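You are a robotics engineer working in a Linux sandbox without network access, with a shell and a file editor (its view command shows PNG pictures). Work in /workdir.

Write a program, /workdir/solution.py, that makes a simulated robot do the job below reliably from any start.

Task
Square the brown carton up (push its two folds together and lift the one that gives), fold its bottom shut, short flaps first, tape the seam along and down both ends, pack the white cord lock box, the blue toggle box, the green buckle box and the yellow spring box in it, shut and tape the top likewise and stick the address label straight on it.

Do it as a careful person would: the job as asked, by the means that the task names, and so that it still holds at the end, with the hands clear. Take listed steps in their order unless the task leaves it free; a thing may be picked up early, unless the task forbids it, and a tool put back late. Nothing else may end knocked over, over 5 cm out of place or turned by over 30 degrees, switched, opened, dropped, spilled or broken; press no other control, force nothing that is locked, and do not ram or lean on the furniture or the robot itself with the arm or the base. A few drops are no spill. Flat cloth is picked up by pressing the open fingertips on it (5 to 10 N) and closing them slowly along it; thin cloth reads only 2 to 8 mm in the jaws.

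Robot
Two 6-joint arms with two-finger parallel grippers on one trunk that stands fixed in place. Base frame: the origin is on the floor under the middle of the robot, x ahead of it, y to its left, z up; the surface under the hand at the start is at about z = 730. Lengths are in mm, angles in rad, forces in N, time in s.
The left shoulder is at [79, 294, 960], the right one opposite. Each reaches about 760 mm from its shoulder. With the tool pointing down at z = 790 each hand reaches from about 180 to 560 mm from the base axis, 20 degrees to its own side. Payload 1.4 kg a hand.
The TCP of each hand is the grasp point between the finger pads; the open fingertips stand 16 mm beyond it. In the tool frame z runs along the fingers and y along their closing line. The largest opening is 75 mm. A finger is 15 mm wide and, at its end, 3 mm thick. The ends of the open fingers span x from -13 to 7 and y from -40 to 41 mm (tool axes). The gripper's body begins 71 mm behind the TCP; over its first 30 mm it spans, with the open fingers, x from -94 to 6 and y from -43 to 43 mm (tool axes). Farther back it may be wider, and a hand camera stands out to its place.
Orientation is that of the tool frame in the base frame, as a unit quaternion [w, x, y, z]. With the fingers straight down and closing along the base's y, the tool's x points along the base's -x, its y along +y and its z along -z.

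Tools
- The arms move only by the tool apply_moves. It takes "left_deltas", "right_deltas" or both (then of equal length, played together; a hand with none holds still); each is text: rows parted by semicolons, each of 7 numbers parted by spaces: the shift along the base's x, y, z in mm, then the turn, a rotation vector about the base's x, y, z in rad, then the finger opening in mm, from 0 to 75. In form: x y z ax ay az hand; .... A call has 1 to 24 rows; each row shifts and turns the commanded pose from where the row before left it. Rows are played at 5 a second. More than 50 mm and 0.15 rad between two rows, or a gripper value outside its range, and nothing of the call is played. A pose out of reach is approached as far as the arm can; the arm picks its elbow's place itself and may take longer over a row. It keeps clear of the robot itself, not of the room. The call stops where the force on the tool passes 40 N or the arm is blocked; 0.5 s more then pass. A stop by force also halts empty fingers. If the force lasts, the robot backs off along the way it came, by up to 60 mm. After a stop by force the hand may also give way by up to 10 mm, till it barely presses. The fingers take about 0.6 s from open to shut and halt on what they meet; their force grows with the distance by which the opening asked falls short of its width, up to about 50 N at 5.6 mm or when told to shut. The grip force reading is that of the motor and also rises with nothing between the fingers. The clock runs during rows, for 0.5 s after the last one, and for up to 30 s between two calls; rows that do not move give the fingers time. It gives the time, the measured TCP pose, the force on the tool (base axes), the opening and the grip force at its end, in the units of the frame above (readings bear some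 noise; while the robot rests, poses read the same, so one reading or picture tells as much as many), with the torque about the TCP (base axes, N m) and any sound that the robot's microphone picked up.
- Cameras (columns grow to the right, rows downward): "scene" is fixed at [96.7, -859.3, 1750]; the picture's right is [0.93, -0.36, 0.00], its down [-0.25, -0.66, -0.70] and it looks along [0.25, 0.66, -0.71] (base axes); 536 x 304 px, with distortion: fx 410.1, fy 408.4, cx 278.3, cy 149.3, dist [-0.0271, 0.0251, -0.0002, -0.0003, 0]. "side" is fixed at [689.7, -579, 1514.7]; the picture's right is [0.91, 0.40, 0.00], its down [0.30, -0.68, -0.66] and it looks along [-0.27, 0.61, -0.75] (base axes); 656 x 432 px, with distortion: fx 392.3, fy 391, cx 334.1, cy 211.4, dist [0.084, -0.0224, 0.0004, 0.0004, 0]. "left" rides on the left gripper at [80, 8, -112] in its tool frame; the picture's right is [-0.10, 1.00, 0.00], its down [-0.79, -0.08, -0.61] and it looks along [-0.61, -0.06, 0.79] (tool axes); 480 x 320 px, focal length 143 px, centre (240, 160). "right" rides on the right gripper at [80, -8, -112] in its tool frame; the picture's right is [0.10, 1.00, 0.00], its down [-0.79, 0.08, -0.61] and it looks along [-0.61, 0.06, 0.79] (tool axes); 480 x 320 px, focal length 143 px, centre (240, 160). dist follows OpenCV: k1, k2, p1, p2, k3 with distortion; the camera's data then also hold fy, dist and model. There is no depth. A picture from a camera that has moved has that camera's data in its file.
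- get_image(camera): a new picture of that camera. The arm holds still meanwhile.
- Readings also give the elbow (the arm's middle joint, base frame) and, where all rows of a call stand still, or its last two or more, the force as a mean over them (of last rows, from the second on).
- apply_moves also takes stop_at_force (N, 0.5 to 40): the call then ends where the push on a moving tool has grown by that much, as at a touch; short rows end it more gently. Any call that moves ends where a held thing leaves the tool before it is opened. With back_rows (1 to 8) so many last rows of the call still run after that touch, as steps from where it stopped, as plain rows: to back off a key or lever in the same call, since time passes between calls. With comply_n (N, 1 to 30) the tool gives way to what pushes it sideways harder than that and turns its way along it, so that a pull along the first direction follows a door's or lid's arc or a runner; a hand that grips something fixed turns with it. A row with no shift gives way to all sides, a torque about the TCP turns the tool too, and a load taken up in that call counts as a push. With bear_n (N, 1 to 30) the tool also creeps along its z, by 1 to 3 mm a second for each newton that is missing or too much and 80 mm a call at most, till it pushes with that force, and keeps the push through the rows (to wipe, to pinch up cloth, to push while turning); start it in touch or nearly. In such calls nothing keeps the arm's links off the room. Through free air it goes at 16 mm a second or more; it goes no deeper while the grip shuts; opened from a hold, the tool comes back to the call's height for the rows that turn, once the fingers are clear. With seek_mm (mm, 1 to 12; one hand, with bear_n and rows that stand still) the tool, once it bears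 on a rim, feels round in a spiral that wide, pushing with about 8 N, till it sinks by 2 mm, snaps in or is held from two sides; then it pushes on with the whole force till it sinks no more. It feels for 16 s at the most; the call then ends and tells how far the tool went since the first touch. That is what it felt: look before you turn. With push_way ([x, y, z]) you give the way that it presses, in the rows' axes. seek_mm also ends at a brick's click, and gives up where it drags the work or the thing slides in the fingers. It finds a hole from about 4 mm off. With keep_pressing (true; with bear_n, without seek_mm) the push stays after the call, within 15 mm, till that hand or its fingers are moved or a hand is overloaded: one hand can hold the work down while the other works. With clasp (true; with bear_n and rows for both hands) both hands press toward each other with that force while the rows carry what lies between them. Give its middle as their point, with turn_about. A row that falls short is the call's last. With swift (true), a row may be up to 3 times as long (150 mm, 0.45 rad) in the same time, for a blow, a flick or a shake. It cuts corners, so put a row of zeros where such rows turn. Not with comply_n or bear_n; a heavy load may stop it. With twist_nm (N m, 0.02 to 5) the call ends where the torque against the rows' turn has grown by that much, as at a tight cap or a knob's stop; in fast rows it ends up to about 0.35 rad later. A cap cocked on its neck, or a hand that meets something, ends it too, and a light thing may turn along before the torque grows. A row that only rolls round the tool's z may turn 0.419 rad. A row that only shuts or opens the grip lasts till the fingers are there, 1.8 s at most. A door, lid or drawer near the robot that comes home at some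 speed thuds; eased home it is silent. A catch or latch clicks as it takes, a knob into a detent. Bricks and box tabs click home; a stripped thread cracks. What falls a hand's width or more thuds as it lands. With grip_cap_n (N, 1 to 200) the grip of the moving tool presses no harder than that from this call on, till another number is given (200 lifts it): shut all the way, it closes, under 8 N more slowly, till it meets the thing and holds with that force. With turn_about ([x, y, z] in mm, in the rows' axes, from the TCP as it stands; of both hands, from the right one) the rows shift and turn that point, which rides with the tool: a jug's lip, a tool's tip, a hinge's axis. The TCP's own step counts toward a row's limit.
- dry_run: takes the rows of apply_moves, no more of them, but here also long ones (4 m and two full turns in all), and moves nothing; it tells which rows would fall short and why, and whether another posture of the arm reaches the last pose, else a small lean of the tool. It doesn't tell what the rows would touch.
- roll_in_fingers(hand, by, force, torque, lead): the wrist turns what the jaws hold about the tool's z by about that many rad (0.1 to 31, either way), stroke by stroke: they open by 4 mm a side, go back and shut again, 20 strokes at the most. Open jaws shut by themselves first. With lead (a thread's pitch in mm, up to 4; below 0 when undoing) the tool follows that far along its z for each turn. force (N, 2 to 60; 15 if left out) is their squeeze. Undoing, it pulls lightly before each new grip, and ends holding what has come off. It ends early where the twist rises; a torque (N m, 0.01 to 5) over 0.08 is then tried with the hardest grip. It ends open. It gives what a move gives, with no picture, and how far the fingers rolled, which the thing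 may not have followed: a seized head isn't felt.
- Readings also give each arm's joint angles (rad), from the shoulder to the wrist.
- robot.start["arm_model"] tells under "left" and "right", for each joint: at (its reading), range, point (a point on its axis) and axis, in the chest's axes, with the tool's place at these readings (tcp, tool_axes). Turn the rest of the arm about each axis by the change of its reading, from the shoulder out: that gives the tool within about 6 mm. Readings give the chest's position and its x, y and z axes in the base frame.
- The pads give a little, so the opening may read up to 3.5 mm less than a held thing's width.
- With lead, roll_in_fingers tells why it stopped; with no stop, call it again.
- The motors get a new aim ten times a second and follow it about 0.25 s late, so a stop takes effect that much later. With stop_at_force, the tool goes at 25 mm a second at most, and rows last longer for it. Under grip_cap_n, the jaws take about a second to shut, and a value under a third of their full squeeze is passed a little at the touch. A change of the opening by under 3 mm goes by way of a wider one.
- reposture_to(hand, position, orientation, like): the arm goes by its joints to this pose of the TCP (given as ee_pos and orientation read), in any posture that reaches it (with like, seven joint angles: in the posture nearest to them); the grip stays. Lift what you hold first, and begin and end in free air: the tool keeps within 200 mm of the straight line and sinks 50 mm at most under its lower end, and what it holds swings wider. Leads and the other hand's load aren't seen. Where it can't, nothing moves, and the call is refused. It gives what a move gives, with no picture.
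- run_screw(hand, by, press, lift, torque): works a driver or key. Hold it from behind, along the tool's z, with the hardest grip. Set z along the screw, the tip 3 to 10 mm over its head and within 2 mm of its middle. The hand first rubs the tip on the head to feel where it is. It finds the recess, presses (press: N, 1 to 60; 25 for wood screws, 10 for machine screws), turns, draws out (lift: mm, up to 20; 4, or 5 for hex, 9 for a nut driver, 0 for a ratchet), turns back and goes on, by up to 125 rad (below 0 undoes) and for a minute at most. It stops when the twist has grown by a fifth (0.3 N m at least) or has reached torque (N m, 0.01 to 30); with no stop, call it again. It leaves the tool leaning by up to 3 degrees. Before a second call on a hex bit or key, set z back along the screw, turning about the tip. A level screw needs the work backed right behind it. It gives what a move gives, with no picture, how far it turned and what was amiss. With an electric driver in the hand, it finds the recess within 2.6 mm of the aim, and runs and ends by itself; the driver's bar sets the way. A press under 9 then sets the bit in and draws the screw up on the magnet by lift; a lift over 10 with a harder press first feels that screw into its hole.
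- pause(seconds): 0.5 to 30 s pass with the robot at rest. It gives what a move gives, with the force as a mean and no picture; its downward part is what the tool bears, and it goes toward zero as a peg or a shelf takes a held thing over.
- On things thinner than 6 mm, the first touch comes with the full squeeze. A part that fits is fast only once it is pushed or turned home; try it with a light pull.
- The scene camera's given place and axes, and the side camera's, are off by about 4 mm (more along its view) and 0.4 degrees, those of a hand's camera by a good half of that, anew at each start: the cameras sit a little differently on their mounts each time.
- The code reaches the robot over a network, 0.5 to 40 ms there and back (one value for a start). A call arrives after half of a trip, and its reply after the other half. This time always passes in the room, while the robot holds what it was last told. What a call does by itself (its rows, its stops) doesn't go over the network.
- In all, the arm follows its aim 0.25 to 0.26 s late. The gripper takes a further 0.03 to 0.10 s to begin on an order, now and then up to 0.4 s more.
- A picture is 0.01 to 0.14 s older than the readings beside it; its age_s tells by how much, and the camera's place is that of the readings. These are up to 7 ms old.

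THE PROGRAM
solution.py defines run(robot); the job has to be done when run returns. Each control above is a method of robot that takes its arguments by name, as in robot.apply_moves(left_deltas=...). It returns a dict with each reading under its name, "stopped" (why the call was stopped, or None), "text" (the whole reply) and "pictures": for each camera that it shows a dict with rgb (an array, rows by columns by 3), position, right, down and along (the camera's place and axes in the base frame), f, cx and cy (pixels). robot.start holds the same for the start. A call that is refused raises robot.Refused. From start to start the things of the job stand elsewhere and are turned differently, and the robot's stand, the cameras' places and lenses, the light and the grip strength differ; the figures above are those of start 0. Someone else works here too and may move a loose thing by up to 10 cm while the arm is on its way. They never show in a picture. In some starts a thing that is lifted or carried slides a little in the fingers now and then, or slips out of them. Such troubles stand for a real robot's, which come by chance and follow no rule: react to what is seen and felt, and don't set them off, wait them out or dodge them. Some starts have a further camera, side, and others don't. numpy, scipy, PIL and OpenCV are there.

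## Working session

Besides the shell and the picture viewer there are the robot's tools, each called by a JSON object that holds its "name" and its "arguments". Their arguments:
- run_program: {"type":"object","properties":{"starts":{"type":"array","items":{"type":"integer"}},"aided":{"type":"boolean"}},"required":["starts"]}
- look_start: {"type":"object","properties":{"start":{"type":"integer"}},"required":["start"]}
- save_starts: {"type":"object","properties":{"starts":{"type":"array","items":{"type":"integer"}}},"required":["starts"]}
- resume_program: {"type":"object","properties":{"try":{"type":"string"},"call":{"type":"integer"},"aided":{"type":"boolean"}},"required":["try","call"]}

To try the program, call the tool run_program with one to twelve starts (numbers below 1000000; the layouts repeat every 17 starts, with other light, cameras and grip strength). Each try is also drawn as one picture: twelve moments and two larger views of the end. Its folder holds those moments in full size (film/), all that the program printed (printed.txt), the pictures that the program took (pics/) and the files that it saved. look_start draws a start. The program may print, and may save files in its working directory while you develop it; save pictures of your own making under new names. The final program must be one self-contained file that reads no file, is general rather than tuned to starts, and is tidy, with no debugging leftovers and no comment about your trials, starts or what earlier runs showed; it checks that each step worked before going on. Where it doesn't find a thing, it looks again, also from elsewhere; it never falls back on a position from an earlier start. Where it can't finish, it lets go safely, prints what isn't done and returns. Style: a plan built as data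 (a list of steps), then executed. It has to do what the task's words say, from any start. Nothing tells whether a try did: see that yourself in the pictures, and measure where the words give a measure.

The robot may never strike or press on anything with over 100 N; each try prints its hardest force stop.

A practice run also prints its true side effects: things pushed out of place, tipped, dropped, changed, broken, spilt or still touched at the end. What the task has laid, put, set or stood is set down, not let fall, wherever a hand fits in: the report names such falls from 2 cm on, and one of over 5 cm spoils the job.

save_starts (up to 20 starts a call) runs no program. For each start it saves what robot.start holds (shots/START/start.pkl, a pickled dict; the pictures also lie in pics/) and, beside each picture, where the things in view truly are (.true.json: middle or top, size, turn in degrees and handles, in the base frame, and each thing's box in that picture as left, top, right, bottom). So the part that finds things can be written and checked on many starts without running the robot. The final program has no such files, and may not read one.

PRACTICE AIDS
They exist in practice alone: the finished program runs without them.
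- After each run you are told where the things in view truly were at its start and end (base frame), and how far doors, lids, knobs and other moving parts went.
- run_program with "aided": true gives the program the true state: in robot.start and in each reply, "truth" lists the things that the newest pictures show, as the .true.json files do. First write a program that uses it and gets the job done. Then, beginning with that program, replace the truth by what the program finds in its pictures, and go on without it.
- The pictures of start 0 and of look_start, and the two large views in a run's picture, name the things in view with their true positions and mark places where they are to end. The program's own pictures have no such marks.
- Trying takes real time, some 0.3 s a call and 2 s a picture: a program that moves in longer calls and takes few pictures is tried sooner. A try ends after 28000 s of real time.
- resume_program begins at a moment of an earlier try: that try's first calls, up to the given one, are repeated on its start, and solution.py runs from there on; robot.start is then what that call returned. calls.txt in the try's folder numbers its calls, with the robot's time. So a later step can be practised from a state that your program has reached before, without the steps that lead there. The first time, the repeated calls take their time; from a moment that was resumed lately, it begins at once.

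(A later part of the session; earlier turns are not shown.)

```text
truly, parts that move: brown carton back bottom flap turns from 90 (shut) to 0 (open) degrees: 0 at the start, -0.2 to 90.9 on the way, 90 at the end; brown carton right bottom flap turns from 90 (shut) to 0 (open) degrees: -0 at the start, -0 to 163.3 on the way, 89.7 at the end; brown carton left bottom flap turns from 90 (shut) to 0 (open) degrees: 0 at the start, 0 to 163.8 on the way, 89.7 at the end; brown carton front bottom flap turns from 90 (shut) to 0 (open) degrees: 0 at the start, 0 to 90.6 on the way, 90 at the end; brown carton back wall turns from 90 (shut) to 0 (open) degrees: 178 at the start, 45 to 178 on the way, 91.5 at the end; brown carton right wall turns from 90 (shut) to 0 (open) degrees: 2 at the start, 2 to 135 on the way, 88.5 at the end; brown carton left wall turns from 90 (shut) to 0 (open) degrees: 2 at the start, 2 to 135 on the way, 88.5 at the end; brown carton left top flap turns from 90 (shut) to 0 (open) degrees: 0 at the start, 0 to 97.2 on the way, 90 at the end
END step 28 done #1085 sim 1905 real 3038 cpu 207 pics 350

start 54: the program ran to its end; ended at 1603 s after 911 calls; force stops 0; side effects: none; picture: runs/086_start54/film.png
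truly, at the start (base frame, mm): white cord lock box middle [338.0, 340.0, 748.0], turned 19.0 degrees; brown carton inside top [427.0, 41.0, 808.0], turned -99.0 degrees; blue toggle box middle [306.0, 223.0, 748.0], turned -28.0 degrees; green buckle box middle [527.0, 240.0, 748.0], turned 88.0 degrees; yellow spring box middle [605.0, 399.0, 748.0], turned 111.0 degrees; address label middle [632.0, -307.0, 805.0], turned -54.0 degrees; brown carton back bottom flap middle [359.0, -100.0, 741.0], turned to 0.0 degrees (shut 90.0, open 0.0); brown carton front bottom flap middle [383.0, 48.0, 732.0], turned to 0.0 degrees (shut 90.0, open 0.0); brown carton left bottom flap middle [392.0, 82.0, 738.0], turned to 0.0 degrees (shut 90.0, open 0.0); brown carton back wall middle [441.0, -113.0, 741.0], turned to 178.0 degrees (shut 90.0, open 0.0); brown carton left wall middle [471.0, 69.0, 738.0], turned to 2.0 degrees (shut 90.0, open 0.0); brown carton back top flap middle [524.0, -127.0, 741.0], turned to 0.0 degrees (shut 90.0, open 0.0); brown carton front top flap middle [548.0, 21.0, 732.0], turned to 0.0 degrees (shut 90.0, open 0.0); brown carton left top flap middle [550.0, 57.0, 738.0], turned to 0.0 degrees (shut 90.0, open 0.0)
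truly, at the end (base frame, mm): brown carton middle [500.0, -16.0, 777.0], turned -52.0 degrees; white cord lock box middle [431.0, -9.0, 755.0], turned -142.0 degrees; brown carton inside top [440.0, -63.0, 738.0], turned -52.0 degrees; blue toggle box middle [468.0, -55.0, 751.0], turned -141.0 degrees; green buckle box middle [424.0, -3.0, 791.0], turned -142.0 degrees; yellow spring box middle [463.0, -48.0, 787.0], turned 39.0 degrees; address label middle [420.0, -85.0, 826.0], turned 38.0 degrees; red tape gun middle [406.0, -430.0, 759.0], turned -10.0 degrees; brown carton back wall middle [381.0, -113.0, 777.0], turned to 91.3 degrees (shut 90.0, open 0.0); brown carton back top flap middle [411.0, -89.0, 823.0], turned to 90.3 degrees (shut 90.0, open 0.0); brown carton right top flap middle [486.0, -123.0, 813.0], turned to 99.1 degrees (shut 90.0, open 0.0); brown carton right wall middle [510.0, -152.0, 777.0], turned to 88.7 degrees (shut 90.0, open 0.0); brown carton back bottom flap middle [411.0, -89.0, 732.0], turned to 90.0 degrees (shut 90.0, open 0.0); brown carton left wall middle [372.0, 23.0, 777.0], turned to 88.7 degrees (shut 90.0, open 0.0); brown carton left top flap middle [396.0, -6.0, 819.0], turned to 90.0 degrees (shut 90.0, open 0.0); brown carton front top flap middle [470.0, -39.0, 823.0], turned to 90.2 degrees (shut 90.0, open 0.0)
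truly, parts that move: brown carton back bottom flap turns from 90 (shut) to 0 (open) degrees: 0 at the start, 0 to 90.7 on the way, 90 at the end; brown carton front bottom flap turns from 90 (shut) to 0 (open) degrees: 0 at the start, 0 to 90.8 on the way, 90 at the end; brown carton left bottom flap turns from 90 (shut) to 0 (open) degrees: 0 at the start, 0 to 163.5 on the way, 89.7 at the end; brown carton back wall turns from 90 (shut) to 0 (open) degrees: 178 at the start, 45 to 178 on the way, 91.3 at the end; brown carton left wall turns from 90 (shut) to 0 (open) degrees: 2 at the start, 2 to 135 on the way, 88.7 at the end; brown carton back top flap turns from 90 (shut) to 0 (open) degrees: 0 at the start, -0.8 to 90.7 on the way, 90.3 at the end; brown carton front top flap turns from 90 (shut) to 0 (open) degrees: 0 at the start, -0.8 to 90.4 on the way, 90.2 at the end; brown carton left top flap turns from 90 (shut) to 0 (open) degrees: 0 at the start, 0 to 97.1 on the way, 90 at the end
END step 28 done #911 sim 1603 real 2716 cpu 167 pics 288

start 55: the program ran to its end; ended at 1863 s after 1111 calls; force stops 0; side effects: none; picture: runs/086_start55/film.png
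truly, at the start (base frame, mm): white cord lock box middle [525.0, 378.0, 748.0], turned 149.0 degrees; brown carton inside top [408.0, 23.0, 808.0], turned -90.0 degrees; blue toggle box middle [325.0, 371.0, 748.0], turned -108.0 degrees; green buckle box middle [616.0, 167.0, 748.0], turned -173.0 degrees; yellow spring box middle [493.0, 209.0, 748.0], turned 143.0 degrees; address label middle [643.0, -357.0, 805.0], turned -90.0 degrees; brown carton back bottom flap middle [364.0, -127.0, 741.0], turned to 0.0 degrees (shut 90.0, open 0.0); brown carton front bottom flap middle [364.0, 23.0, 732.0], turned to 0.0 degrees (shut 90.0, open 0.0); brown carton left bottom flap middle [368.0, 58.0, 738.0], turned to 0.0 degrees (shut 90.0, open 0.0); brown carton right bottom flap middle [368.0, -162.0, 734.0], turned to -0.0 degrees (shut 90.0, open 0.0); brown carton back wall middle [448.0, -127.0, 741.0], turned to 178.0 degrees (shut 90.0, open 0.0); brown carton left wall middle [448.0, 58.0, 738.0], turned to 2.0 degrees (shut 90.0, open 0.0); brown carton right wall middle [448.0, -162.0, 734.0], turned to 2.0 degrees (shut 90.0, open 0.0); brown carton back top flap middle [532.0, -127.0, 741.0], turned to 0.0 degrees (shut 90.0, open 0.0); brown carton front top flap middle [532.0, 23.0, 732.0], turned to 0.0 degrees (shut 90.0, open 0.0); brown carton left top flap middle [528.0, 58.0, 738.0], turned to 0.0 degrees (shut 90.0, open 0.0)
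truly, at the end (base frame, mm): white cord lock box middle [441.0, 105.0, 755.0], turned -9.0 degrees; brown carton inside top [423.0, 56.0, 738.0], turned -99.0 degrees; blue toggle box middle [435.0, 43.0, 751.0], turned -10.0 degrees; green buckle box middle [434.0, 53.0, 787.0], turned -9.0 degrees; yellow spring box middle [432.0, 120.0, 791.0], turned -9.0 degrees; address label middle [389.0, 59.0, 826.0], turned -9.0 degrees; brown carton left top flap middle [434.0, 128.0, 819.0], turned to 89.8 degrees (shut 90.0, open 0.0); brown carton left wall middle [440.0, 166.0, 777.0], turned to 89.8 degrees (shut 90.0, open 0.0); brown carton back top flap middle [384.0, 61.0, 823.0], turned to 90.1 degrees (shut 90.0, open 0.0); brown carton back wall middle [347.0, 67.0, 777.0], turned to 90.2 degrees (shut 90.0, open 0.0); red tape gun middle [473.0, -456.0, 759.0], turned 0.0 degrees; brown carton left bottom flap middle [434.0, 128.0, 735.0], turned to 89.7 degrees (shut 90.0, open 0.0); brown carton right wall middle [405.0, -55.0, 777.0], turned to 89.8 degrees (shut 90.0, open 0.0); brown carton front top flap middle [461.0, 50.0, 823.0], turned to 90.1 degrees (shut 90.0, open 0.0); brown carton back bottom flap middle [384.0, 61.0, 732.0], turned to 90.0 degrees (shut 90.0, open 0.0); brown carton right top flap middle [411.0, -18.0, 813.0], turned to 99.2 degrees (shut 90.0, open 0.0)
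truly, parts that move: brown carton back bottom flap turns from 90 (shut) to 0 (open) degrees: 0 at the start, 0 to 90.9 on the way, 90 at the end; brown carton front bottom flap turns from 90 (shut) to 0 (open) degrees: 0 at the start, 0 to 90.9 on the way, 90 at the end; brown carton left bottom flap turns from 90 (shut) to 0 (open) degrees: 0 at the start, 0 to 163.4 on the way, 89.7 at the end; brown carton right bottom flap turns from 90 (shut) to 0 (open) degrees: -0 at the start, -0 to 163.5 on the way, 95.6 at the end; brown carton back wall turns from 90 (shut) to 0 (open) degrees: 178 at the start, 45 to 178 on the way, 90.2 at the end; brown carton left wall turns from 90 (shut) to 0 (open) degrees: 2 at the start, 2 to 135 on the way, 89.8 at the end; brown carton right wall turns from 90 (shut) to 0 (open) degrees: 2 at the start, 2 to 135 on the way, 89.8 at the end; brown carton back top flap turns from 90 (shut) to 0 (open) degrees: 0 at the start, -0.3 to 90.8 on the way, 90.1 at the end
END step 28 done #1111 sim 1863 real 2878 cpu 166 pics 365

start 56: the program ran to its end; ended at 1922 s after 1085 calls; force stops 0; side effects: none; picture: runs/086_start56/film.png
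truly, at the start (base frame, mm): brown carton middle [464.0, -10.0, 732.0], turned -48.0 degrees; white cord lock box middle [430.0, 217.0, 748.0], turned -160.0 degrees; brown carton inside top [435.0, -37.0, 808.0], turned -48.0 degrees; blue toggle box middle [477.0, 323.0, 748.0], turned -153.0 degrees; green buckle box middle [626.0, 172.0, 748.0], turned 34.0 degrees; yellow spring box middle [599.0, 427.0, 748.0], turned 106.0 degrees; address label middle [790.0, -240.0, 805.0], turned -116.0 degrees; brown carton left bottom flap middle [381.0, -38.0, 738.0], turned to 0.0 degrees (shut 90.0, open 0.0); brown carton front bottom flap middle [402.0, -66.0, 732.0], turned to 0.0 degrees (shut 90.0, open 0.0); brown carton left wall middle [441.0, 16.0, 738.0], turned to 2.0 degrees (shut 90.0, open 0.0); brown carton left top flap middle [500.0, 69.0, 738.0], turned to 0.0 degrees (shut 90.0, open 0.0); brown carton back bottom flap middle [502.0, -178.0, 741.0], turned to 0.0 degrees (shut 90.0, open 0.0); brown carton front top flap middle [527.0, 46.0, 732.0], turned to 0.0 degrees (shut 90.0, open 0.0); brown carton back wall middle [564.0, -122.0, 741.0], turned to 178.0 degrees (shut 90.0, open 0.0); brown carton right bottom flap middle [528.0, -201.0, 734.0], turned to -0.0 degrees (shut 90.0, open 0.0); brown carton right wall middle [588.0, -148.0, 734.0], turned to 2.0 degrees (shut 90.0, open 0.0)
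truly, at the end (base frame, mm): brown carton middle [529.0, 34.0, 777.0], turned -108.0 degrees; white cord lock box middle [496.0, 98.0, 755.0], turned -19.0 degrees; brown carton inside top [456.0, 58.0, 738.0], turned -108.0 degrees; blue toggle box middle [478.0, 38.0, 753.0], turned -18.0 degrees; green buckle box middle [499.0, 103.0, 791.0], turned 163.0 degrees; yellow spring box middle [482.0, 51.0, 788.0], turned -18.0 degrees; address label middle [421.0, 66.0, 826.0], turned -16.0 degrees; brown carton left top flap middle [479.0, 126.0, 819.0], turned to 89.8 degrees (shut 90.0, open 0.0); brown carton back top flap middle [418.0, 67.0, 823.0], turned to 90.1 degrees (shut 90.0, open 0.0); brown carton back wall middle [381.0, 79.0, 777.0], turned to 91.6 degrees (shut 90.0, open 0.0); brown carton left wall middle [490.0, 163.0, 777.0], turned to 88.4 degrees (shut 90.0, open 0.0); red tape gun middle [531.0, -371.0, 759.0], turned -9.0 degrees; brown carton right wall middle [420.0, -50.0, 777.0], turned to 88.4 degrees (shut 90.0, open 0.0); brown carton left bottom flap middle [479.0, 126.0, 735.0], turned to 89.7 degrees (shut 90.0, open 0.0); brown carton right top flap middle [431.0, -14.0, 813.0], turned to 99.2 degrees (shut 90.0, open 0.0); brown carton back bottom flap middle [418.0, 67.0, 732.0], turned to 90.0 degrees (shut 90.0, open 0.0)
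truly, parts that move: brown carton left bottom flap turns from 90 (shut) to 0 (open) degrees: 0 at the start, 0 to 163.4 on the way, 89.7 at the end; brown carton front bottom flap turns from 90 (shut) to 0 (open) degrees: 0 at the start, -1.5 to 90.6 on the way, 90 at the end; brown carton left wall turns from 90 (shut) to 0 (open) degrees: 2 at the start, 2 to 135 on the way, 88.4 at the end; brown carton left top flap turns from 90 (shut) to 0 (open) degrees: 0 at the start, 0 to 97.1 on the way, 89.8 at the end; brown carton back bottom flap turns from 90 (shut) to 0 (open) degrees: 0 at the start, -1.5 to 90.6 on the way, 90 at the end; brown carton front top flap turns from 90 (shut) to 0 (open) degrees: 0 at the start, -0.3 to 90.3 on the way, 90 at the end; brown carton back wall turns from 90 (shut) to 0 (open) degrees: 178 at the start, 45 to 178 on the way, 91.6 at the end; brown carton right bottom flap turns from 90 (shut) to 0 (open) degrees: -0 at the start, -0 to 162.5 on the way, 89.7 at the end
END step 28 done #1085 sim 1922 real 3321 cpu 369 pics 357

start 57: the program ran to its end; ended at 1809 s after 1049 calls; force stops 2, the hardest at 40 N; side effects: none; picture: runs/086_start57/film.png
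truly, at the start (base frame, mm): white cord lock box middle [404.0, 257.0, 748.0], turned -112.0 degrees; brown carton inside top [414.0, 37.0, 808.0], turned -116.0 degrees; blue toggle box middle [395.0, 378.0, 748.0], turned -161.0 degrees; green buckle box middle [557.0, 242.0, 748.0], turned 68.0 degrees; yellow spring box middle [675.0, 360.0, 748.0], turned -165.0 degrees; address label middle [622.0, -274.0, 805.0], turned -104.0 degrees; brown carton back bottom flap middle [307.0, -78.0, 741.0], turned to 0.0 degrees (shut 90.0, open 0.0); brown carton back wall middle [383.0, -115.0, 741.0], turned to 178.0 degrees (shut 90.0, open 0.0); brown carton back top flap middle [458.0, -152.0, 741.0], turned to 0.0 degrees (shut 90.0, open 0.0); brown carton front bottom flap middle [374.0, 57.0, 732.0], turned to 0.0 degrees (shut 90.0, open 0.0); brown carton left bottom flap middle [393.0, 86.0, 738.0], turned to 0.0 degrees (shut 90.0, open 0.0); brown carton left wall middle [465.0, 51.0, 738.0], turned to 2.0 degrees (shut 90.0, open 0.0); brown carton front top flap middle [524.0, -18.0, 732.0], turned to 0.0 degrees (shut 90.0, open 0.0); brown carton left top flap middle [536.0, 15.0, 738.0], turned to 0.0 degrees (shut 90.0, open 0.0); label feeder middle [647.0, -281.0, 767.0], turned -104.0 degrees
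truly, at the end (base frame, mm): brown carton middle [508.0, 54.0, 777.0], turned -98.0 degrees; brown carton inside top [432.0, 65.0, 738.0], turned -98.0 degrees; blue toggle box middle [442.0, 52.0, 751.0], turned 172.0 degrees; address label middle [398.0, 67.0, 825.0], turned -8.0 degrees; brown carton left top flap middle [443.0, 136.0, 819.0], turned to 89.9 degrees (shut 90.0, open 0.0); brown carton left wall middle [448.0, 174.0, 777.0], turned to 88.4 degrees (shut 90.0, open 0.0); brown carton back top flap middle [393.0, 67.0, 823.0], turned to 90.2 degrees (shut 90.0, open 0.0); brown carton back wall middle [356.0, 72.0, 777.0], turned to 91.6 degrees (shut 90.0, open 0.0); brown carton left bottom flap middle [443.0, 136.0, 735.0], turned to 89.7 degrees (shut 90.0, open 0.0); brown carton right wall middle [416.0, -48.0, 777.0], turned to 88.4 degrees (shut 90.0, open 0.0); brown carton front top flap middle [470.0, 59.0, 823.0], turned to 90.1 degrees (shut 90.0, open 0.0); brown carton right top flap middle [421.0, -10.0, 813.0], turned to 99.1 degrees (shut 90.0, open 0.0); brown carton back bottom flap middle [393.0, 67.0, 732.0], turned to 90.0 degrees (shut 90.0, open 0.0); red tape gun middle [527.0, -485.0, 759.0], turned 1.0 degrees; label feeder middle [647.0, -281.0, 767.0], turned -104.0 degrees
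truly, parts that move: brown carton back bottom flap turns from 90 (shut) to 0 (open) degrees: 0 at the start, -1.5 to 90.6 on the way, 90 at the end; brown carton back wall turns from 90 (shut) to 0 (open) degrees: 178 at the start, 45 to 178 on the way, 91.6 at the end; brown carton back top flap turns from 90 (shut) to 0 (open) degrees: 0 at the start, -1.5 to 90.6 on the way, 90.2 at the end; brown carton front bottom flap turns from 90 (shut) to 0 (open) degrees: 0 at the start, -1.5 to 90.6 on the way, 90 at the end; brown carton left bottom flap turns from 90 (shut) to 0 (open) degrees: 0 at the start, 0 to 163.5 on the way, 89.7 at the end; brown carton left wall turns from 90 (shut) to 0 (open) degrees: 2 at the start, 2 to 135 on the way, 88.4 at the end; brown carton front top flap turns from 90 (shut) to 0 (open) degrees: 0 at the start, -0.9 to 90.3 on the way, 90.1 at the end; brown carton left top flap turns from 90 (shut) to 0 (open) degrees: 0 at the start, 0 to 97.3 on the way, 89.9 at the end
END step 28 done #1049 sim 1809 real 2933 cpu 181 pics 333

start 58: the program ran to its end; ended at 1914 s after 1138 calls; force stops 0; side effects: none; picture: runs/086_start58/film.png
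truly, at the start (base frame, mm): white cord lock box middle [598.0, 183.0, 748.0], turned 31.0 degrees; brown carton inside top [365.0, 108.0, 808.0], turned -89.0 degrees; blue toggle box middle [323.0, 342.0, 748.0], turned -47.0 degrees; green buckle box middle [601.0, 33.0, 748.0], turned 62.0 degrees; yellow spring box middle [455.0, 328.0, 748.0], turned -171.0 degrees; address label middle [607.0, -334.0, 805.0], turned -54.0 degrees; brown carton back bottom flap middle [324.0, -43.0, 741.0], turned to 0.0 degrees (shut 90.0, open 0.0); brown carton right bottom flap middle [329.0, -78.0, 734.0], turned to -0.0 degrees (shut 90.0, open 0.0); brown carton back wall middle [408.0, -41.0, 741.0], turned to 178.0 degrees (shut 90.0, open 0.0); brown carton right wall middle [409.0, -76.0, 734.0], turned to 2.0 degrees (shut 90.0, open 0.0); brown carton front bottom flap middle [321.0, 107.0, 732.0], turned to 0.0 degrees (shut 90.0, open 0.0); brown carton left bottom flap middle [324.0, 142.0, 738.0], turned to 0.0 degrees (shut 90.0, open 0.0); brown carton left wall middle [404.0, 144.0, 738.0], turned to 2.0 degrees (shut 90.0, open 0.0); brown carton back top flap middle [492.0, -39.0, 741.0], turned to 0.0 degrees (shut 90.0, open 0.0); brown carton right top flap middle [488.0, -74.0, 734.0], turned to -0.0 degrees (shut 90.0, open 0.0); brown carton left top flap middle [483.0, 146.0, 738.0], turned to 0.0 degrees (shut 90.0, open 0.0)
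truly, at the end (base frame, mm): brown carton middle [541.0, 15.0, 777.0], turned -39.0 degrees; white cord lock box middle [460.0, -4.0, 755.0], turned -129.0 degrees; brown carton inside top [492.0, -45.0, 738.0], turned -39.0 degrees; green buckle box middle [453.0, 1.0, 791.0], turned -131.0 degrees; address label middle [471.0, -68.0, 826.0], turned 54.0 degrees; brown carton back wall middle [446.0, -107.0, 777.0], turned to 91.6 degrees (shut 90.0, open 0.0); brown carton back top flap middle [471.0, -77.0, 823.0], turned to 90.3 degrees (shut 90.0, open 0.0); brown carton left wall middle [407.0, 25.0, 777.0], turned to 88.4 degrees (shut 90.0, open 0.0); brown carton right top flap middle [550.0, -94.0, 813.0], turned to 99.3 degrees (shut 90.0, open 0.0); brown carton left top flap middle [437.0, 1.0, 819.0], turned to 90.0 degrees (shut 90.0, open 0.0); brown carton back bottom flap middle [471.0, -77.0, 732.0], turned to 90.0 degrees (shut 90.0, open 0.0); red tape gun middle [541.0, -501.0, 759.0], turned -11.0 degrees; label feeder middle [628.0, -318.0, 767.0], turned -55.0 degrees; brown carton right wall middle [580.0, -117.0, 777.0], turned to 88.4 degrees (shut 90.0, open 0.0); brown carton front top flap middle [516.0, -15.0, 823.0], turned to 90.2 degrees (shut 90.0, open 0.0); brown carton right bottom flap middle [550.0, -93.0, 735.0], turned to 89.7 degrees (shut 90.0, open 0.0)
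truly, parts that move: brown carton back bottom flap turns from 90 (shut) to 0 (open) degrees: 0 at the start, -1.5 to 90.6 on the way, 90 at the end; brown carton right bottom flap turns from 90 (shut) to 0 (open) degrees: -0 at the start, -0 to 163.3 on the way, 89.7 at the end; brown carton back wall turns from 90 (shut) to 0 (open) degrees: 178 at the start, 45 to 178 on the way, 91.6 at the end; brown carton right wall turns from 90 (shut) to 0 (open) degrees: 2 at the start, 2 to 135 on the way, 88.4 at the end; brown carton front bottom flap turns from 90 (shut) to 0 (open) degrees: 0 at the start, -1.5 to 90.8 on the way, 90 at the end; brown carton left bottom flap turns from 90 (shut) to 0 (open) degrees: 0 at the start, 0 to 163.4 on the way, 89.7 at the end; brown carton left wall turns from 90 (shut) to 0 (open) degrees: 2 at the start, 2 to 135 on the way, 88.4 at the end; brown carton back top flap turns from 90 (shut) to 0 (open) degrees: 0 at the start, -0.1 to 90.6 on the way, 90.3 at the end
END step 28 done #1138 sim 1914 real 2993 cpu 207 pics 366

start 59: the program ran to its end; ended at 1949 s after 1155 calls; force stops 0; side effects: none; picture: runs/086_start59/film.png
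truly, at the start (base frame, mm): white cord lock box middle [350.0, 257.0, 748.0], turned 120.0 degrees; brown carton inside top [322.0, 34.0, 808.0], turned -82.0 degrees; blue toggle box middle [375.0, 363.0, 748.0], turned 6.0 degrees; green buckle box middle [483.0, 292.0, 748.0], turned -109.0 degrees; yellow spring box middle [568.0, 93.0, 748.0], turned 106.0 degrees; address label middle [534.0, -265.0, 805.0], turned -110.0 degrees; brown carton back bottom flap middle [300.0, -121.0, 741.0], turned to 0.0 degrees (shut 90.0, open 0.0); brown carton back wall middle [383.0, -109.0, 741.0], turned to 178.0 degrees (shut 90.0, open 0.0); brown carton right bottom flap middle [309.0, -155.0, 734.0], turned to -0.0 degrees (shut 90.0, open 0.0); brown carton right wall middle [388.0, -144.0, 734.0], turned to 2.0 degrees (shut 90.0, open 0.0); brown carton front bottom flap middle [279.0, 27.0, 732.0], turned to 0.0 degrees (shut 90.0, open 0.0); brown carton back top flap middle [466.0, -97.0, 741.0], turned to 0.0 degrees (shut 90.0, open 0.0); brown carton left bottom flap middle [277.0, 63.0, 738.0], turned to 0.0 degrees (shut 90.0, open 0.0); brown carton left wall middle [357.0, 74.0, 738.0], turned to 2.0 degrees (shut 90.0, open 0.0); brown carton right top flap middle [467.0, -132.0, 734.0], turned to -0.0 degrees (shut 90.0, open 0.0); brown carton front top flap middle [445.0, 51.0, 732.0], turned to 0.0 degrees (shut 90.0, open 0.0)
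truly, at the end (base frame, mm): brown carton middle [477.0, 47.0, 777.0], turned -40.0 degrees; white cord lock box middle [395.0, 27.0, 755.0], turned 51.0 degrees; brown carton inside top [427.0, -12.0, 738.0], turned -40.0 degrees; blue toggle box middle [446.0, -10.0, 753.0], turned -130.0 degrees; green buckle box middle [383.0, 26.0, 791.0], turned 52.0 degrees; yellow spring box middle [435.0, -2.0, 788.0], turned -129.0 degrees; address label middle [534.0, -265.0, 805.0], turned -110.0 degrees; red tape gun middle [470.0, -427.0, 759.0], turned 1.0 degrees; label feeder middle [559.0, -274.0, 767.0], turned -110.0 degrees; brown carton left top flap middle [373.0, 35.0, 819.0], turned to 89.9 degrees (shut 90.0, open 0.0); brown carton left wall middle [343.0, 59.0, 777.0], turned to 88.5 degrees (shut 90.0, open 0.0); brown carton back wall middle [380.0, -73.0, 777.0], turned to 91.5 degrees (shut 90.0, open 0.0); brown carton back top flap middle [405.0, -44.0, 823.0], turned to 89.9 degrees (shut 90.0, open 0.0); brown carton front top flap middle [452.0, 17.0, 823.0], turned to 90.3 degrees (shut 90.0, open 0.0); brown carton right top flap middle [484.0, -62.0, 813.0], turned to 98.7 degrees (shut 90.0, open 0.0); brown carton right wall middle [514.0, -86.0, 777.0], turned to 88.5 degrees (shut 90.0, open 0.0)
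truly, parts that move: brown carton back bottom flap turns from 90 (shut) to 0 (open) degrees: 0 at the start, -1.5 to 90.7 on the way, 90 at the end; brown carton back wall turns from 90 (shut) to 0 (open) degrees: 178 at the start, 45 to 178 on the way, 91.5 at the end; brown carton right bottom flap turns from 90 (shut) to 0 (open) degrees: -0 at the start, -0 to 163.4 on the way, 89.7 at the end; brown carton right wall turns from 90 (shut) to 0 (open) degrees: 2 at the start, 2 to 135 on the way, 88.5 at the end; brown carton front bottom flap turns from 90 (shut) to 0 (open) degrees: 0 at the start, -1.5 to 90.7 on the way, 90 at the end; brown carton back top flap turns from 90 (shut) to 0 (open) degrees: 0 at the start, -0.8 to 90.7 on the way, 89.9 at the end; brown carton left bottom flap turns from 90 (shut) to 0 (open) degrees: 0 at the start, 0 to 162.2 on the way, 89.7 at the end; brown carton left wall turns from 90 (shut) to 0 (open) degrees: 2 at the start, 2 to 135 on the way, 88.5 at the end
END step 27 failed #1155 sim 1950 real 3007 cpu 194 pics 372

start 60: the program ran to its end; ended at 1567 s after 900 calls; force stops 0; side effects: none; picture: runs/086_start60/film.png
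truly, at the start (base frame, mm): white cord lock box middle [373.0, 212.0, 748.0], turned -74.0 degrees; brown carton inside top [414.0, 15.0, 808.0], turned -106.0 degrees; blue toggle box middle [292.0, 322.0, 748.0], turned 14.0 degrees; green buckle box middle [547.0, 243.0, 748.0], turned 58.0 degrees; yellow spring box middle [434.0, 345.0, 748.0], turned -71.0 degrees; address label middle [685.0, -301.0, 805.0], turned -91.0 degrees; brown carton back bottom flap middle [329.0, -116.0, 741.0], turned to 0.0 degrees (shut 90.0, open 0.0); brown carton front bottom flap middle [371.0, 27.0, 732.0], turned to 0.0 degrees (shut 90.0, open 0.0); brown carton right bottom flap middle [322.0, -151.0, 734.0], turned to -0.0 degrees (shut 90.0, open 0.0); brown carton left bottom flap middle [385.0, 60.0, 738.0], turned to 0.0 degrees (shut 90.0, open 0.0); brown carton back wall middle [409.0, -140.0, 741.0], turned to 178.0 degrees (shut 90.0, open 0.0); brown carton right wall middle [399.0, -174.0, 734.0], turned to 2.0 degrees (shut 90.0, open 0.0); brown carton left wall middle [461.0, 37.0, 738.0], turned to 2.0 degrees (shut 90.0, open 0.0); brown carton back top flap middle [489.0, -164.0, 741.0], turned to 0.0 degrees (shut 90.0, open 0.0); brown carton front top flap middle [532.0, -20.0, 732.0], turned to 0.0 degrees (shut 90.0, open 0.0); brown carton right top flap middle [476.0, -197.0, 734.0], turned to -0.0 degrees (shut 90.0, open 0.0)
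truly, at the end (base frame, mm): brown carton middle [497.0, -17.0, 777.0], turned -53.0 degrees; white cord lock box middle [409.0, -11.0, 755.0], turned -144.0 degrees; brown carton inside top [436.0, -63.0, 738.0], turned -53.0 degrees; blue toggle box middle [450.0, -62.0, 751.0], turned -143.0 degrees; green buckle box middle [396.0, -9.0, 791.0], turned -144.0 degrees; address label middle [417.0, -81.0, 825.0], turned 36.0 degrees; red tape gun middle [444.0, -415.0, 759.0], turned -20.0 degrees; brown carton back wall middle [372.0, -106.0, 777.0], turned to 88.4 degrees (shut 90.0, open 0.0); brown carton back top flap middle [402.0, -83.0, 823.0], turned to 90.3 degrees (shut 90.0, open 0.0); brown carton right top flap middle [480.0, -120.0, 813.0], turned to 98.9 degrees (shut 90.0, open 0.0); brown carton right wall middle [502.0, -151.0, 777.0], turned to 91.6 degrees (shut 90.0, open 0.0); brown carton left wall middle [367.0, 28.0, 777.0], turned to 91.6 degrees (shut 90.0, open 0.0); brown carton back bottom flap middle [402.0, -83.0, 732.0], turned to 90.0 degrees (shut 90.0, open 0.0); brown carton right bottom flap middle [480.0, -120.0, 740.0], turned to 95.9 degrees (shut 90.0, open 0.0); brown carton front top flap middle [466.0, -40.0, 823.0], turned to 90.2 degrees (shut 90.0, open 0.0); brown carton left top flap middle [389.0, -3.0, 819.0], turned to 90.0 degrees (shut 90.0, open 0.0)
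truly, parts that move: brown carton back bottom flap turns from 90 (shut) to 0 (open) degrees: 0 at the start, -1.5 to 90.7 on the way, 90 at the end; brown carton front bottom flap turns from 90 (shut) to 0 (open) degrees: 0 at the start, -1.5 to 90.8 on the way, 90 at the end; brown carton right bottom flap turns from 90 (shut) to 0 (open) degrees: -0 at the start, -0 to 163.6 on the way, 95.9 at the end; brown carton left bottom flap turns from 90 (shut) to 0 (open) degrees: 0 at the start, 0 to 163.6 on the way, 89.7 at the end; brown carton back wall turns from 90 (shut) to 0 (open) degrees: 178 at the start, 45 to 178 on the way, 88.4 at the end; brown carton right wall turns from 90 (shut) to 0 (open) degrees: 2 at the start, 2 to 135 on the way, 91.6 at the end; brown carton left wall turns from 90 (shut) to 0 (open) degrees: 2 at the start, 2 to 135 on the way, 91.6 at the end; brown carton back top flap turns from 90 (shut) to 0 (open) degrees: 0 at the start, -1.5 to 90.6 on the way, 90.3 at the end
END step 28 done #900 sim 1567 real 2474 cpu 140 pics 278

start 61: the program ran to its end; ended at 1771 s after 920 calls; force stops 0; side effects: none; picture: runs/086_start61/film.png
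truly, at the start (base frame, mm): white cord lock box middle [570.0, 158.0, 748.0], turned 14.0 degrees; brown carton inside top [472.0, -46.0, 808.0], turned -96.0 degrees; blue toggle box middle [483.0, 324.0, 748.0], turned -38.0 degrees; green buckle box middle [713.0, 143.0, 748.0], turned 82.0 degrees; yellow spring box middle [691.0, 337.0, 748.0], turned 1.0 degrees; address label middle [680.0, -236.0, 805.0], turned -107.0 degrees; brown carton back bottom flap middle [411.0, -190.0, 741.0], turned to 0.0 degrees (shut 90.0, open 0.0); brown carton left bottom flap middle [436.0, -7.0, 738.0], turned to 0.0 degrees (shut 90.0, open 0.0); brown carton front bottom flap middle [428.0, -41.0, 732.0], turned to 0.0 degrees (shut 90.0, open 0.0); brown carton right bottom flap middle [411.0, -226.0, 734.0], turned to -0.0 degrees (shut 90.0, open 0.0); brown carton back wall middle [495.0, -199.0, 741.0], turned to 178.0 degrees (shut 90.0, open 0.0); brown carton left wall middle [515.0, -16.0, 738.0], turned to 2.0 degrees (shut 90.0, open 0.0); brown carton right wall middle [491.0, -235.0, 734.0], turned to 2.0 degrees (shut 90.0, open 0.0); brown carton back top flap middle [578.0, -209.0, 741.0], turned to 0.0 degrees (shut 90.0, open 0.0); brown carton left top flap middle [595.0, -24.0, 738.0], turned to 0.0 degrees (shut 90.0, open 0.0); brown carton right top flap middle [570.0, -243.0, 734.0], turned to -0.0 degrees (shut 90.0, open 0.0)
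truly, at the end (base frame, mm): white cord lock box middle [419.0, 421.0, 748.0], turned 1.0 degrees; brown carton inside top [473.0, 12.0, 891.0], turned 100.0 degrees; blue toggle box middle [553.0, 376.0, 748.0], turned 0.0 degrees; green buckle box middle [713.0, 143.0, 748.0], turned 82.0 degrees; yellow spring box middle [691.0, 337.0, 748.0], turned 1.0 degrees; address label middle [680.0, -236.0, 805.0], turned -107.0 degrees; brown carton right wall middle [452.0, 125.0, 851.0], turned to 87.4 degrees (shut 90.0, open 0.0); brown carton right bottom flap middle [458.0, 88.0, 888.0], turned to 97.2 degrees (shut 90.0, open 0.0); brown carton right top flap middle [453.0, 124.0, 771.0], turned to 1.4 degrees (shut 90.0, open 0.0); brown carton back bottom flap middle [434.0, 11.0, 897.0], turned to 90.2 degrees (shut 90.0, open 0.0); brown carton back wall middle [396.0, 5.0, 851.0], turned to 92.6 degrees (shut 90.0, open 0.0); red tape gun middle [446.0, -471.0, 759.0], turned 73.0 degrees; brown carton left wall middle [492.0, -95.0, 851.0], turned to 87.4 degrees (shut 90.0, open 0.0); brown carton front bottom flap middle [511.0, 19.0, 897.0], turned to 90.3 degrees (shut 90.0, open 0.0); brown carton left bottom flap middle [487.0, -58.0, 888.0], turned to 97.1 degrees (shut 90.0, open 0.0); brown carton back top flap middle [396.0, 5.0, 768.0], turned to -0.2 degrees (shut 90.0, open 0.0)
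truly, parts that move: brown carton back bottom flap turns from 90 (shut) to 0 (open) degrees: 0 at the start, 0 to 90.6 on the way, 90.2 at the end; brown carton left bottom flap turns from 90 (shut) to 0 (open) degrees: 0 at the start, 0 to 163.4 on the way, 97.1 at the end; brown carton front bottom flap turns from 90 (shut) to 0 (open) degrees: 0 at the start, 0 to 90.5 on the way, 90.3 at the end; brown carton right bottom flap turns from 90 (shut) to 0 (open) degrees: -0 at the start, -0 to 163.8 on the way, 97.2 at the end; brown carton back wall turns from 90 (shut) to 0 (open) degrees: 178 at the start, 45 to 178 on the way, 92.6 at the end; brown carton left wall turns from 90 (shut) to 0 (open) degrees: 2 at the start, 2 to 135 on the way, 87.4 at the end; brown carton right wall turns from 90 (shut) to 0 (open) degrees: 2 at the start, 2 to 135 on the way, 87.4 at the end; brown carton back top flap turns from 90 (shut) to 0 (open) degrees: 0 at the start, -1.3 to 1.8 on the way, -0.2 at the end
END step 13 failed #920 sim 1771 real 2730 cpu 348 pics 285

start 65: the program ran to its end; ended at 2122 s after 1185 calls; force stops 0; side effects: none; picture: runs/086_start65/film.png
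truly, at the start (base frame, mm): white cord lock box middle [544.0, 272.0, 748.0], turned -104.0 degrees; brown carton inside top [435.0, 57.0, 808.0], turned -83.0 degrees; blue toggle box middle [667.0, 385.0, 748.0], turned 144.0 degrees; green buckle box middle [483.0, 432.0, 748.0], turned 172.0 degrees; yellow spring box middle [604.0, 493.0, 748.0], turned -177.0 degrees; address label middle [745.0, -164.0, 805.0], turned -115.0 degrees; brown carton front bottom flap middle [391.0, 52.0, 732.0], turned to 0.0 degrees (shut 90.0, open 0.0); brown carton left bottom flap middle [391.0, 87.0, 738.0], turned to 0.0 degrees (shut 90.0, open 0.0); brown carton back bottom flap middle [408.0, -97.0, 741.0], turned to 0.0 degrees (shut 90.0, open 0.0); brown carton left wall middle [470.0, 97.0, 738.0], turned to 2.0 degrees (shut 90.0, open 0.0); brown carton back wall middle [491.0, -87.0, 741.0], turned to 178.0 degrees (shut 90.0, open 0.0); brown carton left top flap middle [550.0, 106.0, 738.0], turned to 0.0 degrees (shut 90.0, open 0.0); brown carton front top flap middle [558.0, 71.0, 732.0], turned to 0.0 degrees (shut 90.0, open 0.0); brown carton back top flap middle [575.0, -78.0, 741.0], turned to 0.0 degrees (shut 90.0, open 0.0)
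truly, at the end (base frame, mm): white cord lock box middle [531.0, 106.0, 755.0], turned -23.0 degrees; brown carton inside top [511.0, 58.0, 738.0], turned -109.0 degrees; blue toggle box middle [519.0, 43.0, 751.0], turned -19.0 degrees; green buckle box middle [532.0, 114.0, 791.0], turned -20.0 degrees; yellow spring box middle [514.0, 53.0, 787.0], turned -20.0 degrees; address label middle [479.0, 64.0, 825.0], turned -17.0 degrees; brown carton back wall middle [437.0, 79.0, 777.0], turned to 91.5 degrees (shut 90.0, open 0.0); brown carton back top flap middle [473.0, 67.0, 823.0], turned to 90.2 degrees (shut 90.0, open 0.0); brown carton left top flap middle [535.0, 126.0, 819.0], turned to 89.9 degrees (shut 90.0, open 0.0); brown carton left wall middle [547.0, 162.0, 777.0], turned to 88.5 degrees (shut 90.0, open 0.0); brown carton right wall middle [474.0, -49.0, 777.0], turned to 88.5 degrees (shut 90.0, open 0.0); red tape gun middle [584.0, -357.0, 759.0], turned -10.0 degrees; brown carton right top flap middle [486.0, -14.0, 813.0], turned to 99.0 degrees (shut 90.0, open 0.0); brown carton back bottom flap middle [473.0, 67.0, 732.0], turned to 90.0 degrees (shut 90.0, open 0.0); brown carton left bottom flap middle [535.0, 126.0, 735.0], turned to 89.7 degrees (shut 90.0, open 0.0); brown carton front top flap middle [548.0, 46.0, 823.0], turned to 90.1 degrees (shut 90.0, open 0.0)
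truly, parts that move: brown carton front bottom flap turns from 90 (shut) to 0 (open) degrees: 0 at the start, 0 to 90.6 on the way, 90 at the end; brown carton left bottom flap turns from 90 (shut) to 0 (open) degrees: 0 at the start, 0 to 163.7 on the way, 89.7 at the end; brown carton back bottom flap turns from 90 (shut) to 0 (open) degrees: 0 at the start, 0 to 90.5 on the way, 90 at the end; brown carton left wall turns from 90 (shut) to 0 (open) degrees: 2 at the start, 2 to 135 on the way, 88.5 at the end; brown carton back wall turns from 90 (shut) to 0 (open) degrees: 178 at the start, 45 to 178 on the way, 91.5 at the end; brown carton left top flap turns from 90 (shut) to 0 (open) degrees: 0 at the start, 0 to 97.4 on the way, 89.9 at the end; brown carton front top flap turns from 90 (shut) to 0 (open) degrees: 0 at the start, -1.9 to 90.4 on the way, 90.1 at the end; brown carton back top flap turns from 90 (shut) to 0 (open) degrees: 0 at the start, -0.2 to 90.6 on the way, 90.2 at the end
END step 28 done #1185 sim 2122 real 3338 cpu 329 pics 388
```

```bash
cd /workdir; tools/tr 86 | cut -c1-170
```

```text
-- 50
-- 51
#305 tape the bottom from one end: (right hand): the arm was blocked
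#383 tape the bottom from one end: (right hand): the arm was blocked
#547 tape the bottom from the other end: (right hand): the arm was blocked
#956 tape the top from one end: (right hand): the arm was blocked
#1122 tape the top from the other end: (right hand): the arm was blocked
#1195 tape the top from the other end: (right hand): the arm was blocked
#1262 tape the top from the other end: (right hand): the arm was blocked
-- 52
#735 lay the tape gun ready: the fingers missed the gun
-- 54
-- 55
#580 pack box 3 of 4: the fingers missed the yellow spring box
-- 56
#123 stand the carton bottom up: not yet as it should be
#637 pack box 4 of 4: the gun has moved
#864 turn the carton round: the gun has moved
#892 turn the carton round: the gun has moved
-- 57
#486 pack box 2 of 4: (left hand): the force on the tool passed its limit at 40 N (the readings are from after the stop)
#509 pack box 2 of 4: (left hand): the held thing left the tool
#547 pack box 2 of 4: (left hand): the force on the tool passed its limit at 40 N (the readings are from after the stop)
-- 58
#490 pack box 1 of 4: (left hand): the held thing left the tool
#558 pack box 1 of 4: the carton has moved
#729 pack box 3 of 4: (left hand): the held thing left the tool
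-- 59
#824 tape the top from the other end: the gun has slid in the fingers
#1026 take the hands away and see the label lie straight: not yet as it should be
#1045 take the hands away and see the label lie straight: not yet as it should be
#1071 take the hands away and see the label lie straight: the stuck label is not to be seen
#1098 take the hands away and see the label lie straight: the stuck label is not to be seen
#1123 take the hands away and see the label lie straight: the stuck label is not to be seen
#1150 take the hands away and see the label lie straight: the stuck label is not to be seen
-- 60
-- 61
#471 stand the carton top up: not yet as it should be
#543 pack box 1 of 4: (left hand): the arm was blocked (hand on something outside)
#585 pack box 1 of 4: (left hand): the arm was blocked (hand on something outside)
#644 pack box 1 of 4: (left hand): the arm was blocked (hand on something outside)
#736 pack box 1 of 4: (left hand): the arm was blocked (hand on something outside)
#835 pack box 1 of 4: (left hand): the arm was blocked (hand on something outside)
#907 pack box 1 of 4: (left hand): the arm was blocked (hand on something outside)
-- 65
#642 pack box 4 of 4: the fingers missed the yellow spring box
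#669 pack box 4 of 4: the fingers missed the yellow spring box
#697 pack box 4 of 4: the fingers missed the yellow spring box
#740 pack box 4 of 4: the fingers missed the yellow spring box
```

```bash
cd /workdir && tools/lh 86 51 265 390 steer | cut -c1-220; echo ------; tools/lh 86 59 960 1050 | cut -c1-200; echo -----; tools/lh 86 61 425 548 | cut -c1-220
```

```text
#267 cc 112/1 ls 435,-62/124 sk0 [90 52 90 51] err [-2 3 0] -0.6 sk0 fl[99 54 100 53]
#274 held right 68/9 lrs 548,-234/106 err [-4 -2 0] 1.0 tilt 91
#289 held right 43/6 lrs 522,-190/-138 err [-4 -2 -1] -80.6 tilt 90
#298 tacked L[-3 3 -5][-1 1 26] R[6 -8 -1][2 0 2]
 !! 304 heard: snap
#304 cut L[0 2 -2][1 0 0] R[2 1 0][0 0 -1]
 !! 305 stopped in row 14 (right hand): the arm was blocked
 !! 305 stop right trail 80mm 14deg F[1 0 -4] push [0 0 0]
#305 TROUBLE tape the bottom from one end: the arm stopped (stopped in row 14 (right hand): the arm was blocked
 !! 307 stopped in row 2 (right hand): the arm was blocked
 !! 307 stop left trail 5mm 1deg F[-1 -1 0] push [0 0 0]
 !! 307 stop right trail 52mm 9deg F[0 0 -4] push [0 0 0]
#310 put gun 389,-386/55
#325 sc 226/1 lrs 439,-69/125 sk1 err [-4 3 0] -0.1 sk0 fl[100 91 100 91]
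#325 see gun 162/47 lrs 390,-383/55 err [-5 2 0] -0.4
#331 confirm gun 108/25 lrs 390,-384/55 err [-5 1 0] -0.0
#345 cc 115/1 ls 439,-69/125 sk0 err [-3 3 0] -0.3 sk0 fl[100 91 100 91]
#352 held right 66/10 lrs 556,-240/85 err [-3 -1 0] -14.6 tilt 91
#367 held right 40/6 lrs 527,-197/-148 err [-4 -2 0] 63.9 tilt 90
#376 tacked L[-8 12 -6][-1 3 27] R[4 -7 -3][2 0 2]
 !! 382 heard: snap
#382 cut L[-1 0 1][1 -1 0] R[-2 -1 -2][0 0 -1]
 !! 383 stopped in row 14 (right hand): the arm was blocked
 !! 383 stop right trail 78mm 14deg F[-1 -1 -4] push [0 0 0]
#383 TROUBLE tape the bottom from one end: the arm stopped (stopped in row 14 (right hand): the arm was blocked
 !! 385 stopped in row 3 (right hand): the arm was blocked
 !! 385 stop left trail 5mm 1deg F[0 -1 0] push [0 0 0]
 !! 385 stop right trail 54mm 10deg F[0 0 -4] push [0 0 0]
#388 put gun 390,-384/55
------
#974 see stuck 9/4 lrs 573,164/14 err [39 429 20] 34.3
#978 see stuck 14/5 lrls 582,150/-43 err [48 415 20] -22.7
== 25 press the address label down #978 1708s
#979 sc 175/2 lrs 433,-13/140 sk-1 err [4 0 0] 0.0 sk-2 fl[90 90 99 90]
#984 cc 133/3 lrs 432,-13/140 sk-1 err [4 0 0] 0.2 sk-2 fl[90 90 99 90]
== 26 put the tape gun back #991 1737s
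#1011 put gun 479,-429/2
== 27 take the hands away and see the label lie straight #1020 1786s
#1026 sc 163/20 lrs 433,-13/139 sk-1 err [5 0 0] -0.3 sk-2 fl[90 90 99 90]
#1026 see stuck 13/4 lrs 579,146/-43 err [45 411 20] -22.6
#1026 TROUBLE take the hands away and see the label lie straight: not yet as it should be
#1035 sc 173/9 lrs 433,-13/139 sk-2 err [5 0 0] -0.3 sk-2 fl[90 90 99 90]
#1035 see stuck 13/4 lrs 581,146/-43 err [47 411 20] -22.8
#1041 sc 168/11 lrs 434,-13/139 sk-2 err [5 0 0] -0.2 sk-2 fl[90 90 99 nan]
#1041 see stuck 6/4 lrs 602,168/-44 err [68 433 20] -24.3
#1045 see stuck 10/0 lrls 641,178/-84 err [107 443 20] -63.7
#1045 TROUBLE take the hands away and see the label lie straight: not yet as it should be
-----
#429 cc 178/3 lrs 485,-20/90 sk2 err [4 -2 0] 0.2 sk3 fl[99 90 99 90]
#436 sc 150/15 lrs 515,-65/89 sk3 lies err [3 -3 0] -0.5 sk-3
== 12 stand the carton top up #436 828s
#436 see white 26/4 lrs 576,159/14 err [6 0 0] 0.2
#448 put white 530,420/50
#457 see white 18/7 lrs 530,420/50 err [4 3 0] -0.4
#457 clasp 465,105/100 [30, 10]
#464 cc 170/7 lrs 516,-65/90 sk3 lies err [4 -3 0] 0.1 sk-3
#471 sc 128/9 lrs 541,113/95 sk3 [-3 4 -3 -2] lies err [76 5 0] 0.6 sk-3
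#471 TROUBLE stand the carton top up: not yet as it should be
#481 sc 192/33 lrs 543,112/95 sk2 [-3 0 -3 0] lies err [78 3 0] 0.1 sk-3
#481 clasp 465,105/100 [28, 7]
#488 cc 154/38 lrs 543,113/94 sk4 [-3 0 -3 -3] lies err [77 5 0] -0.3 sk-3
#495 sc 104/35 lrs 464,109/99 sk2 [-2 -1 -3 1] err [3 -1 -74] 0.1 sk3 fl[97 nan 97 90]
== 13 pack box 1 of 4 #495 954s
#495 see white 12/3 lrs 530,420/50 err [4 3 0] 0.5
#507 put white 431,420/-0
#516 see white 30/2 lrs 434,421/-1 err [6 2 0] 0.2
#537 held left 20/7 lrs 472,61/13 err [5 0 1] -0.0 tilt 26
#542 cc 157/20 lrs 463,107/99 sk4 err [2 -2 -74] -0.2 sk3 fl[97 90 97 90]
 !! 543 stopped in row 20 (left hand): the arm was blocked (hand on something outside)
 !! 543 stop left trail 141mm 11deg F[0 0 6] push [0 0 0]
#543 TROUBLE pack box 1 of 4: the arm stopped (stopped in row 20 (left hand): the arm was blocked (hand on something outside)
#547 put white 432,420/-1
```

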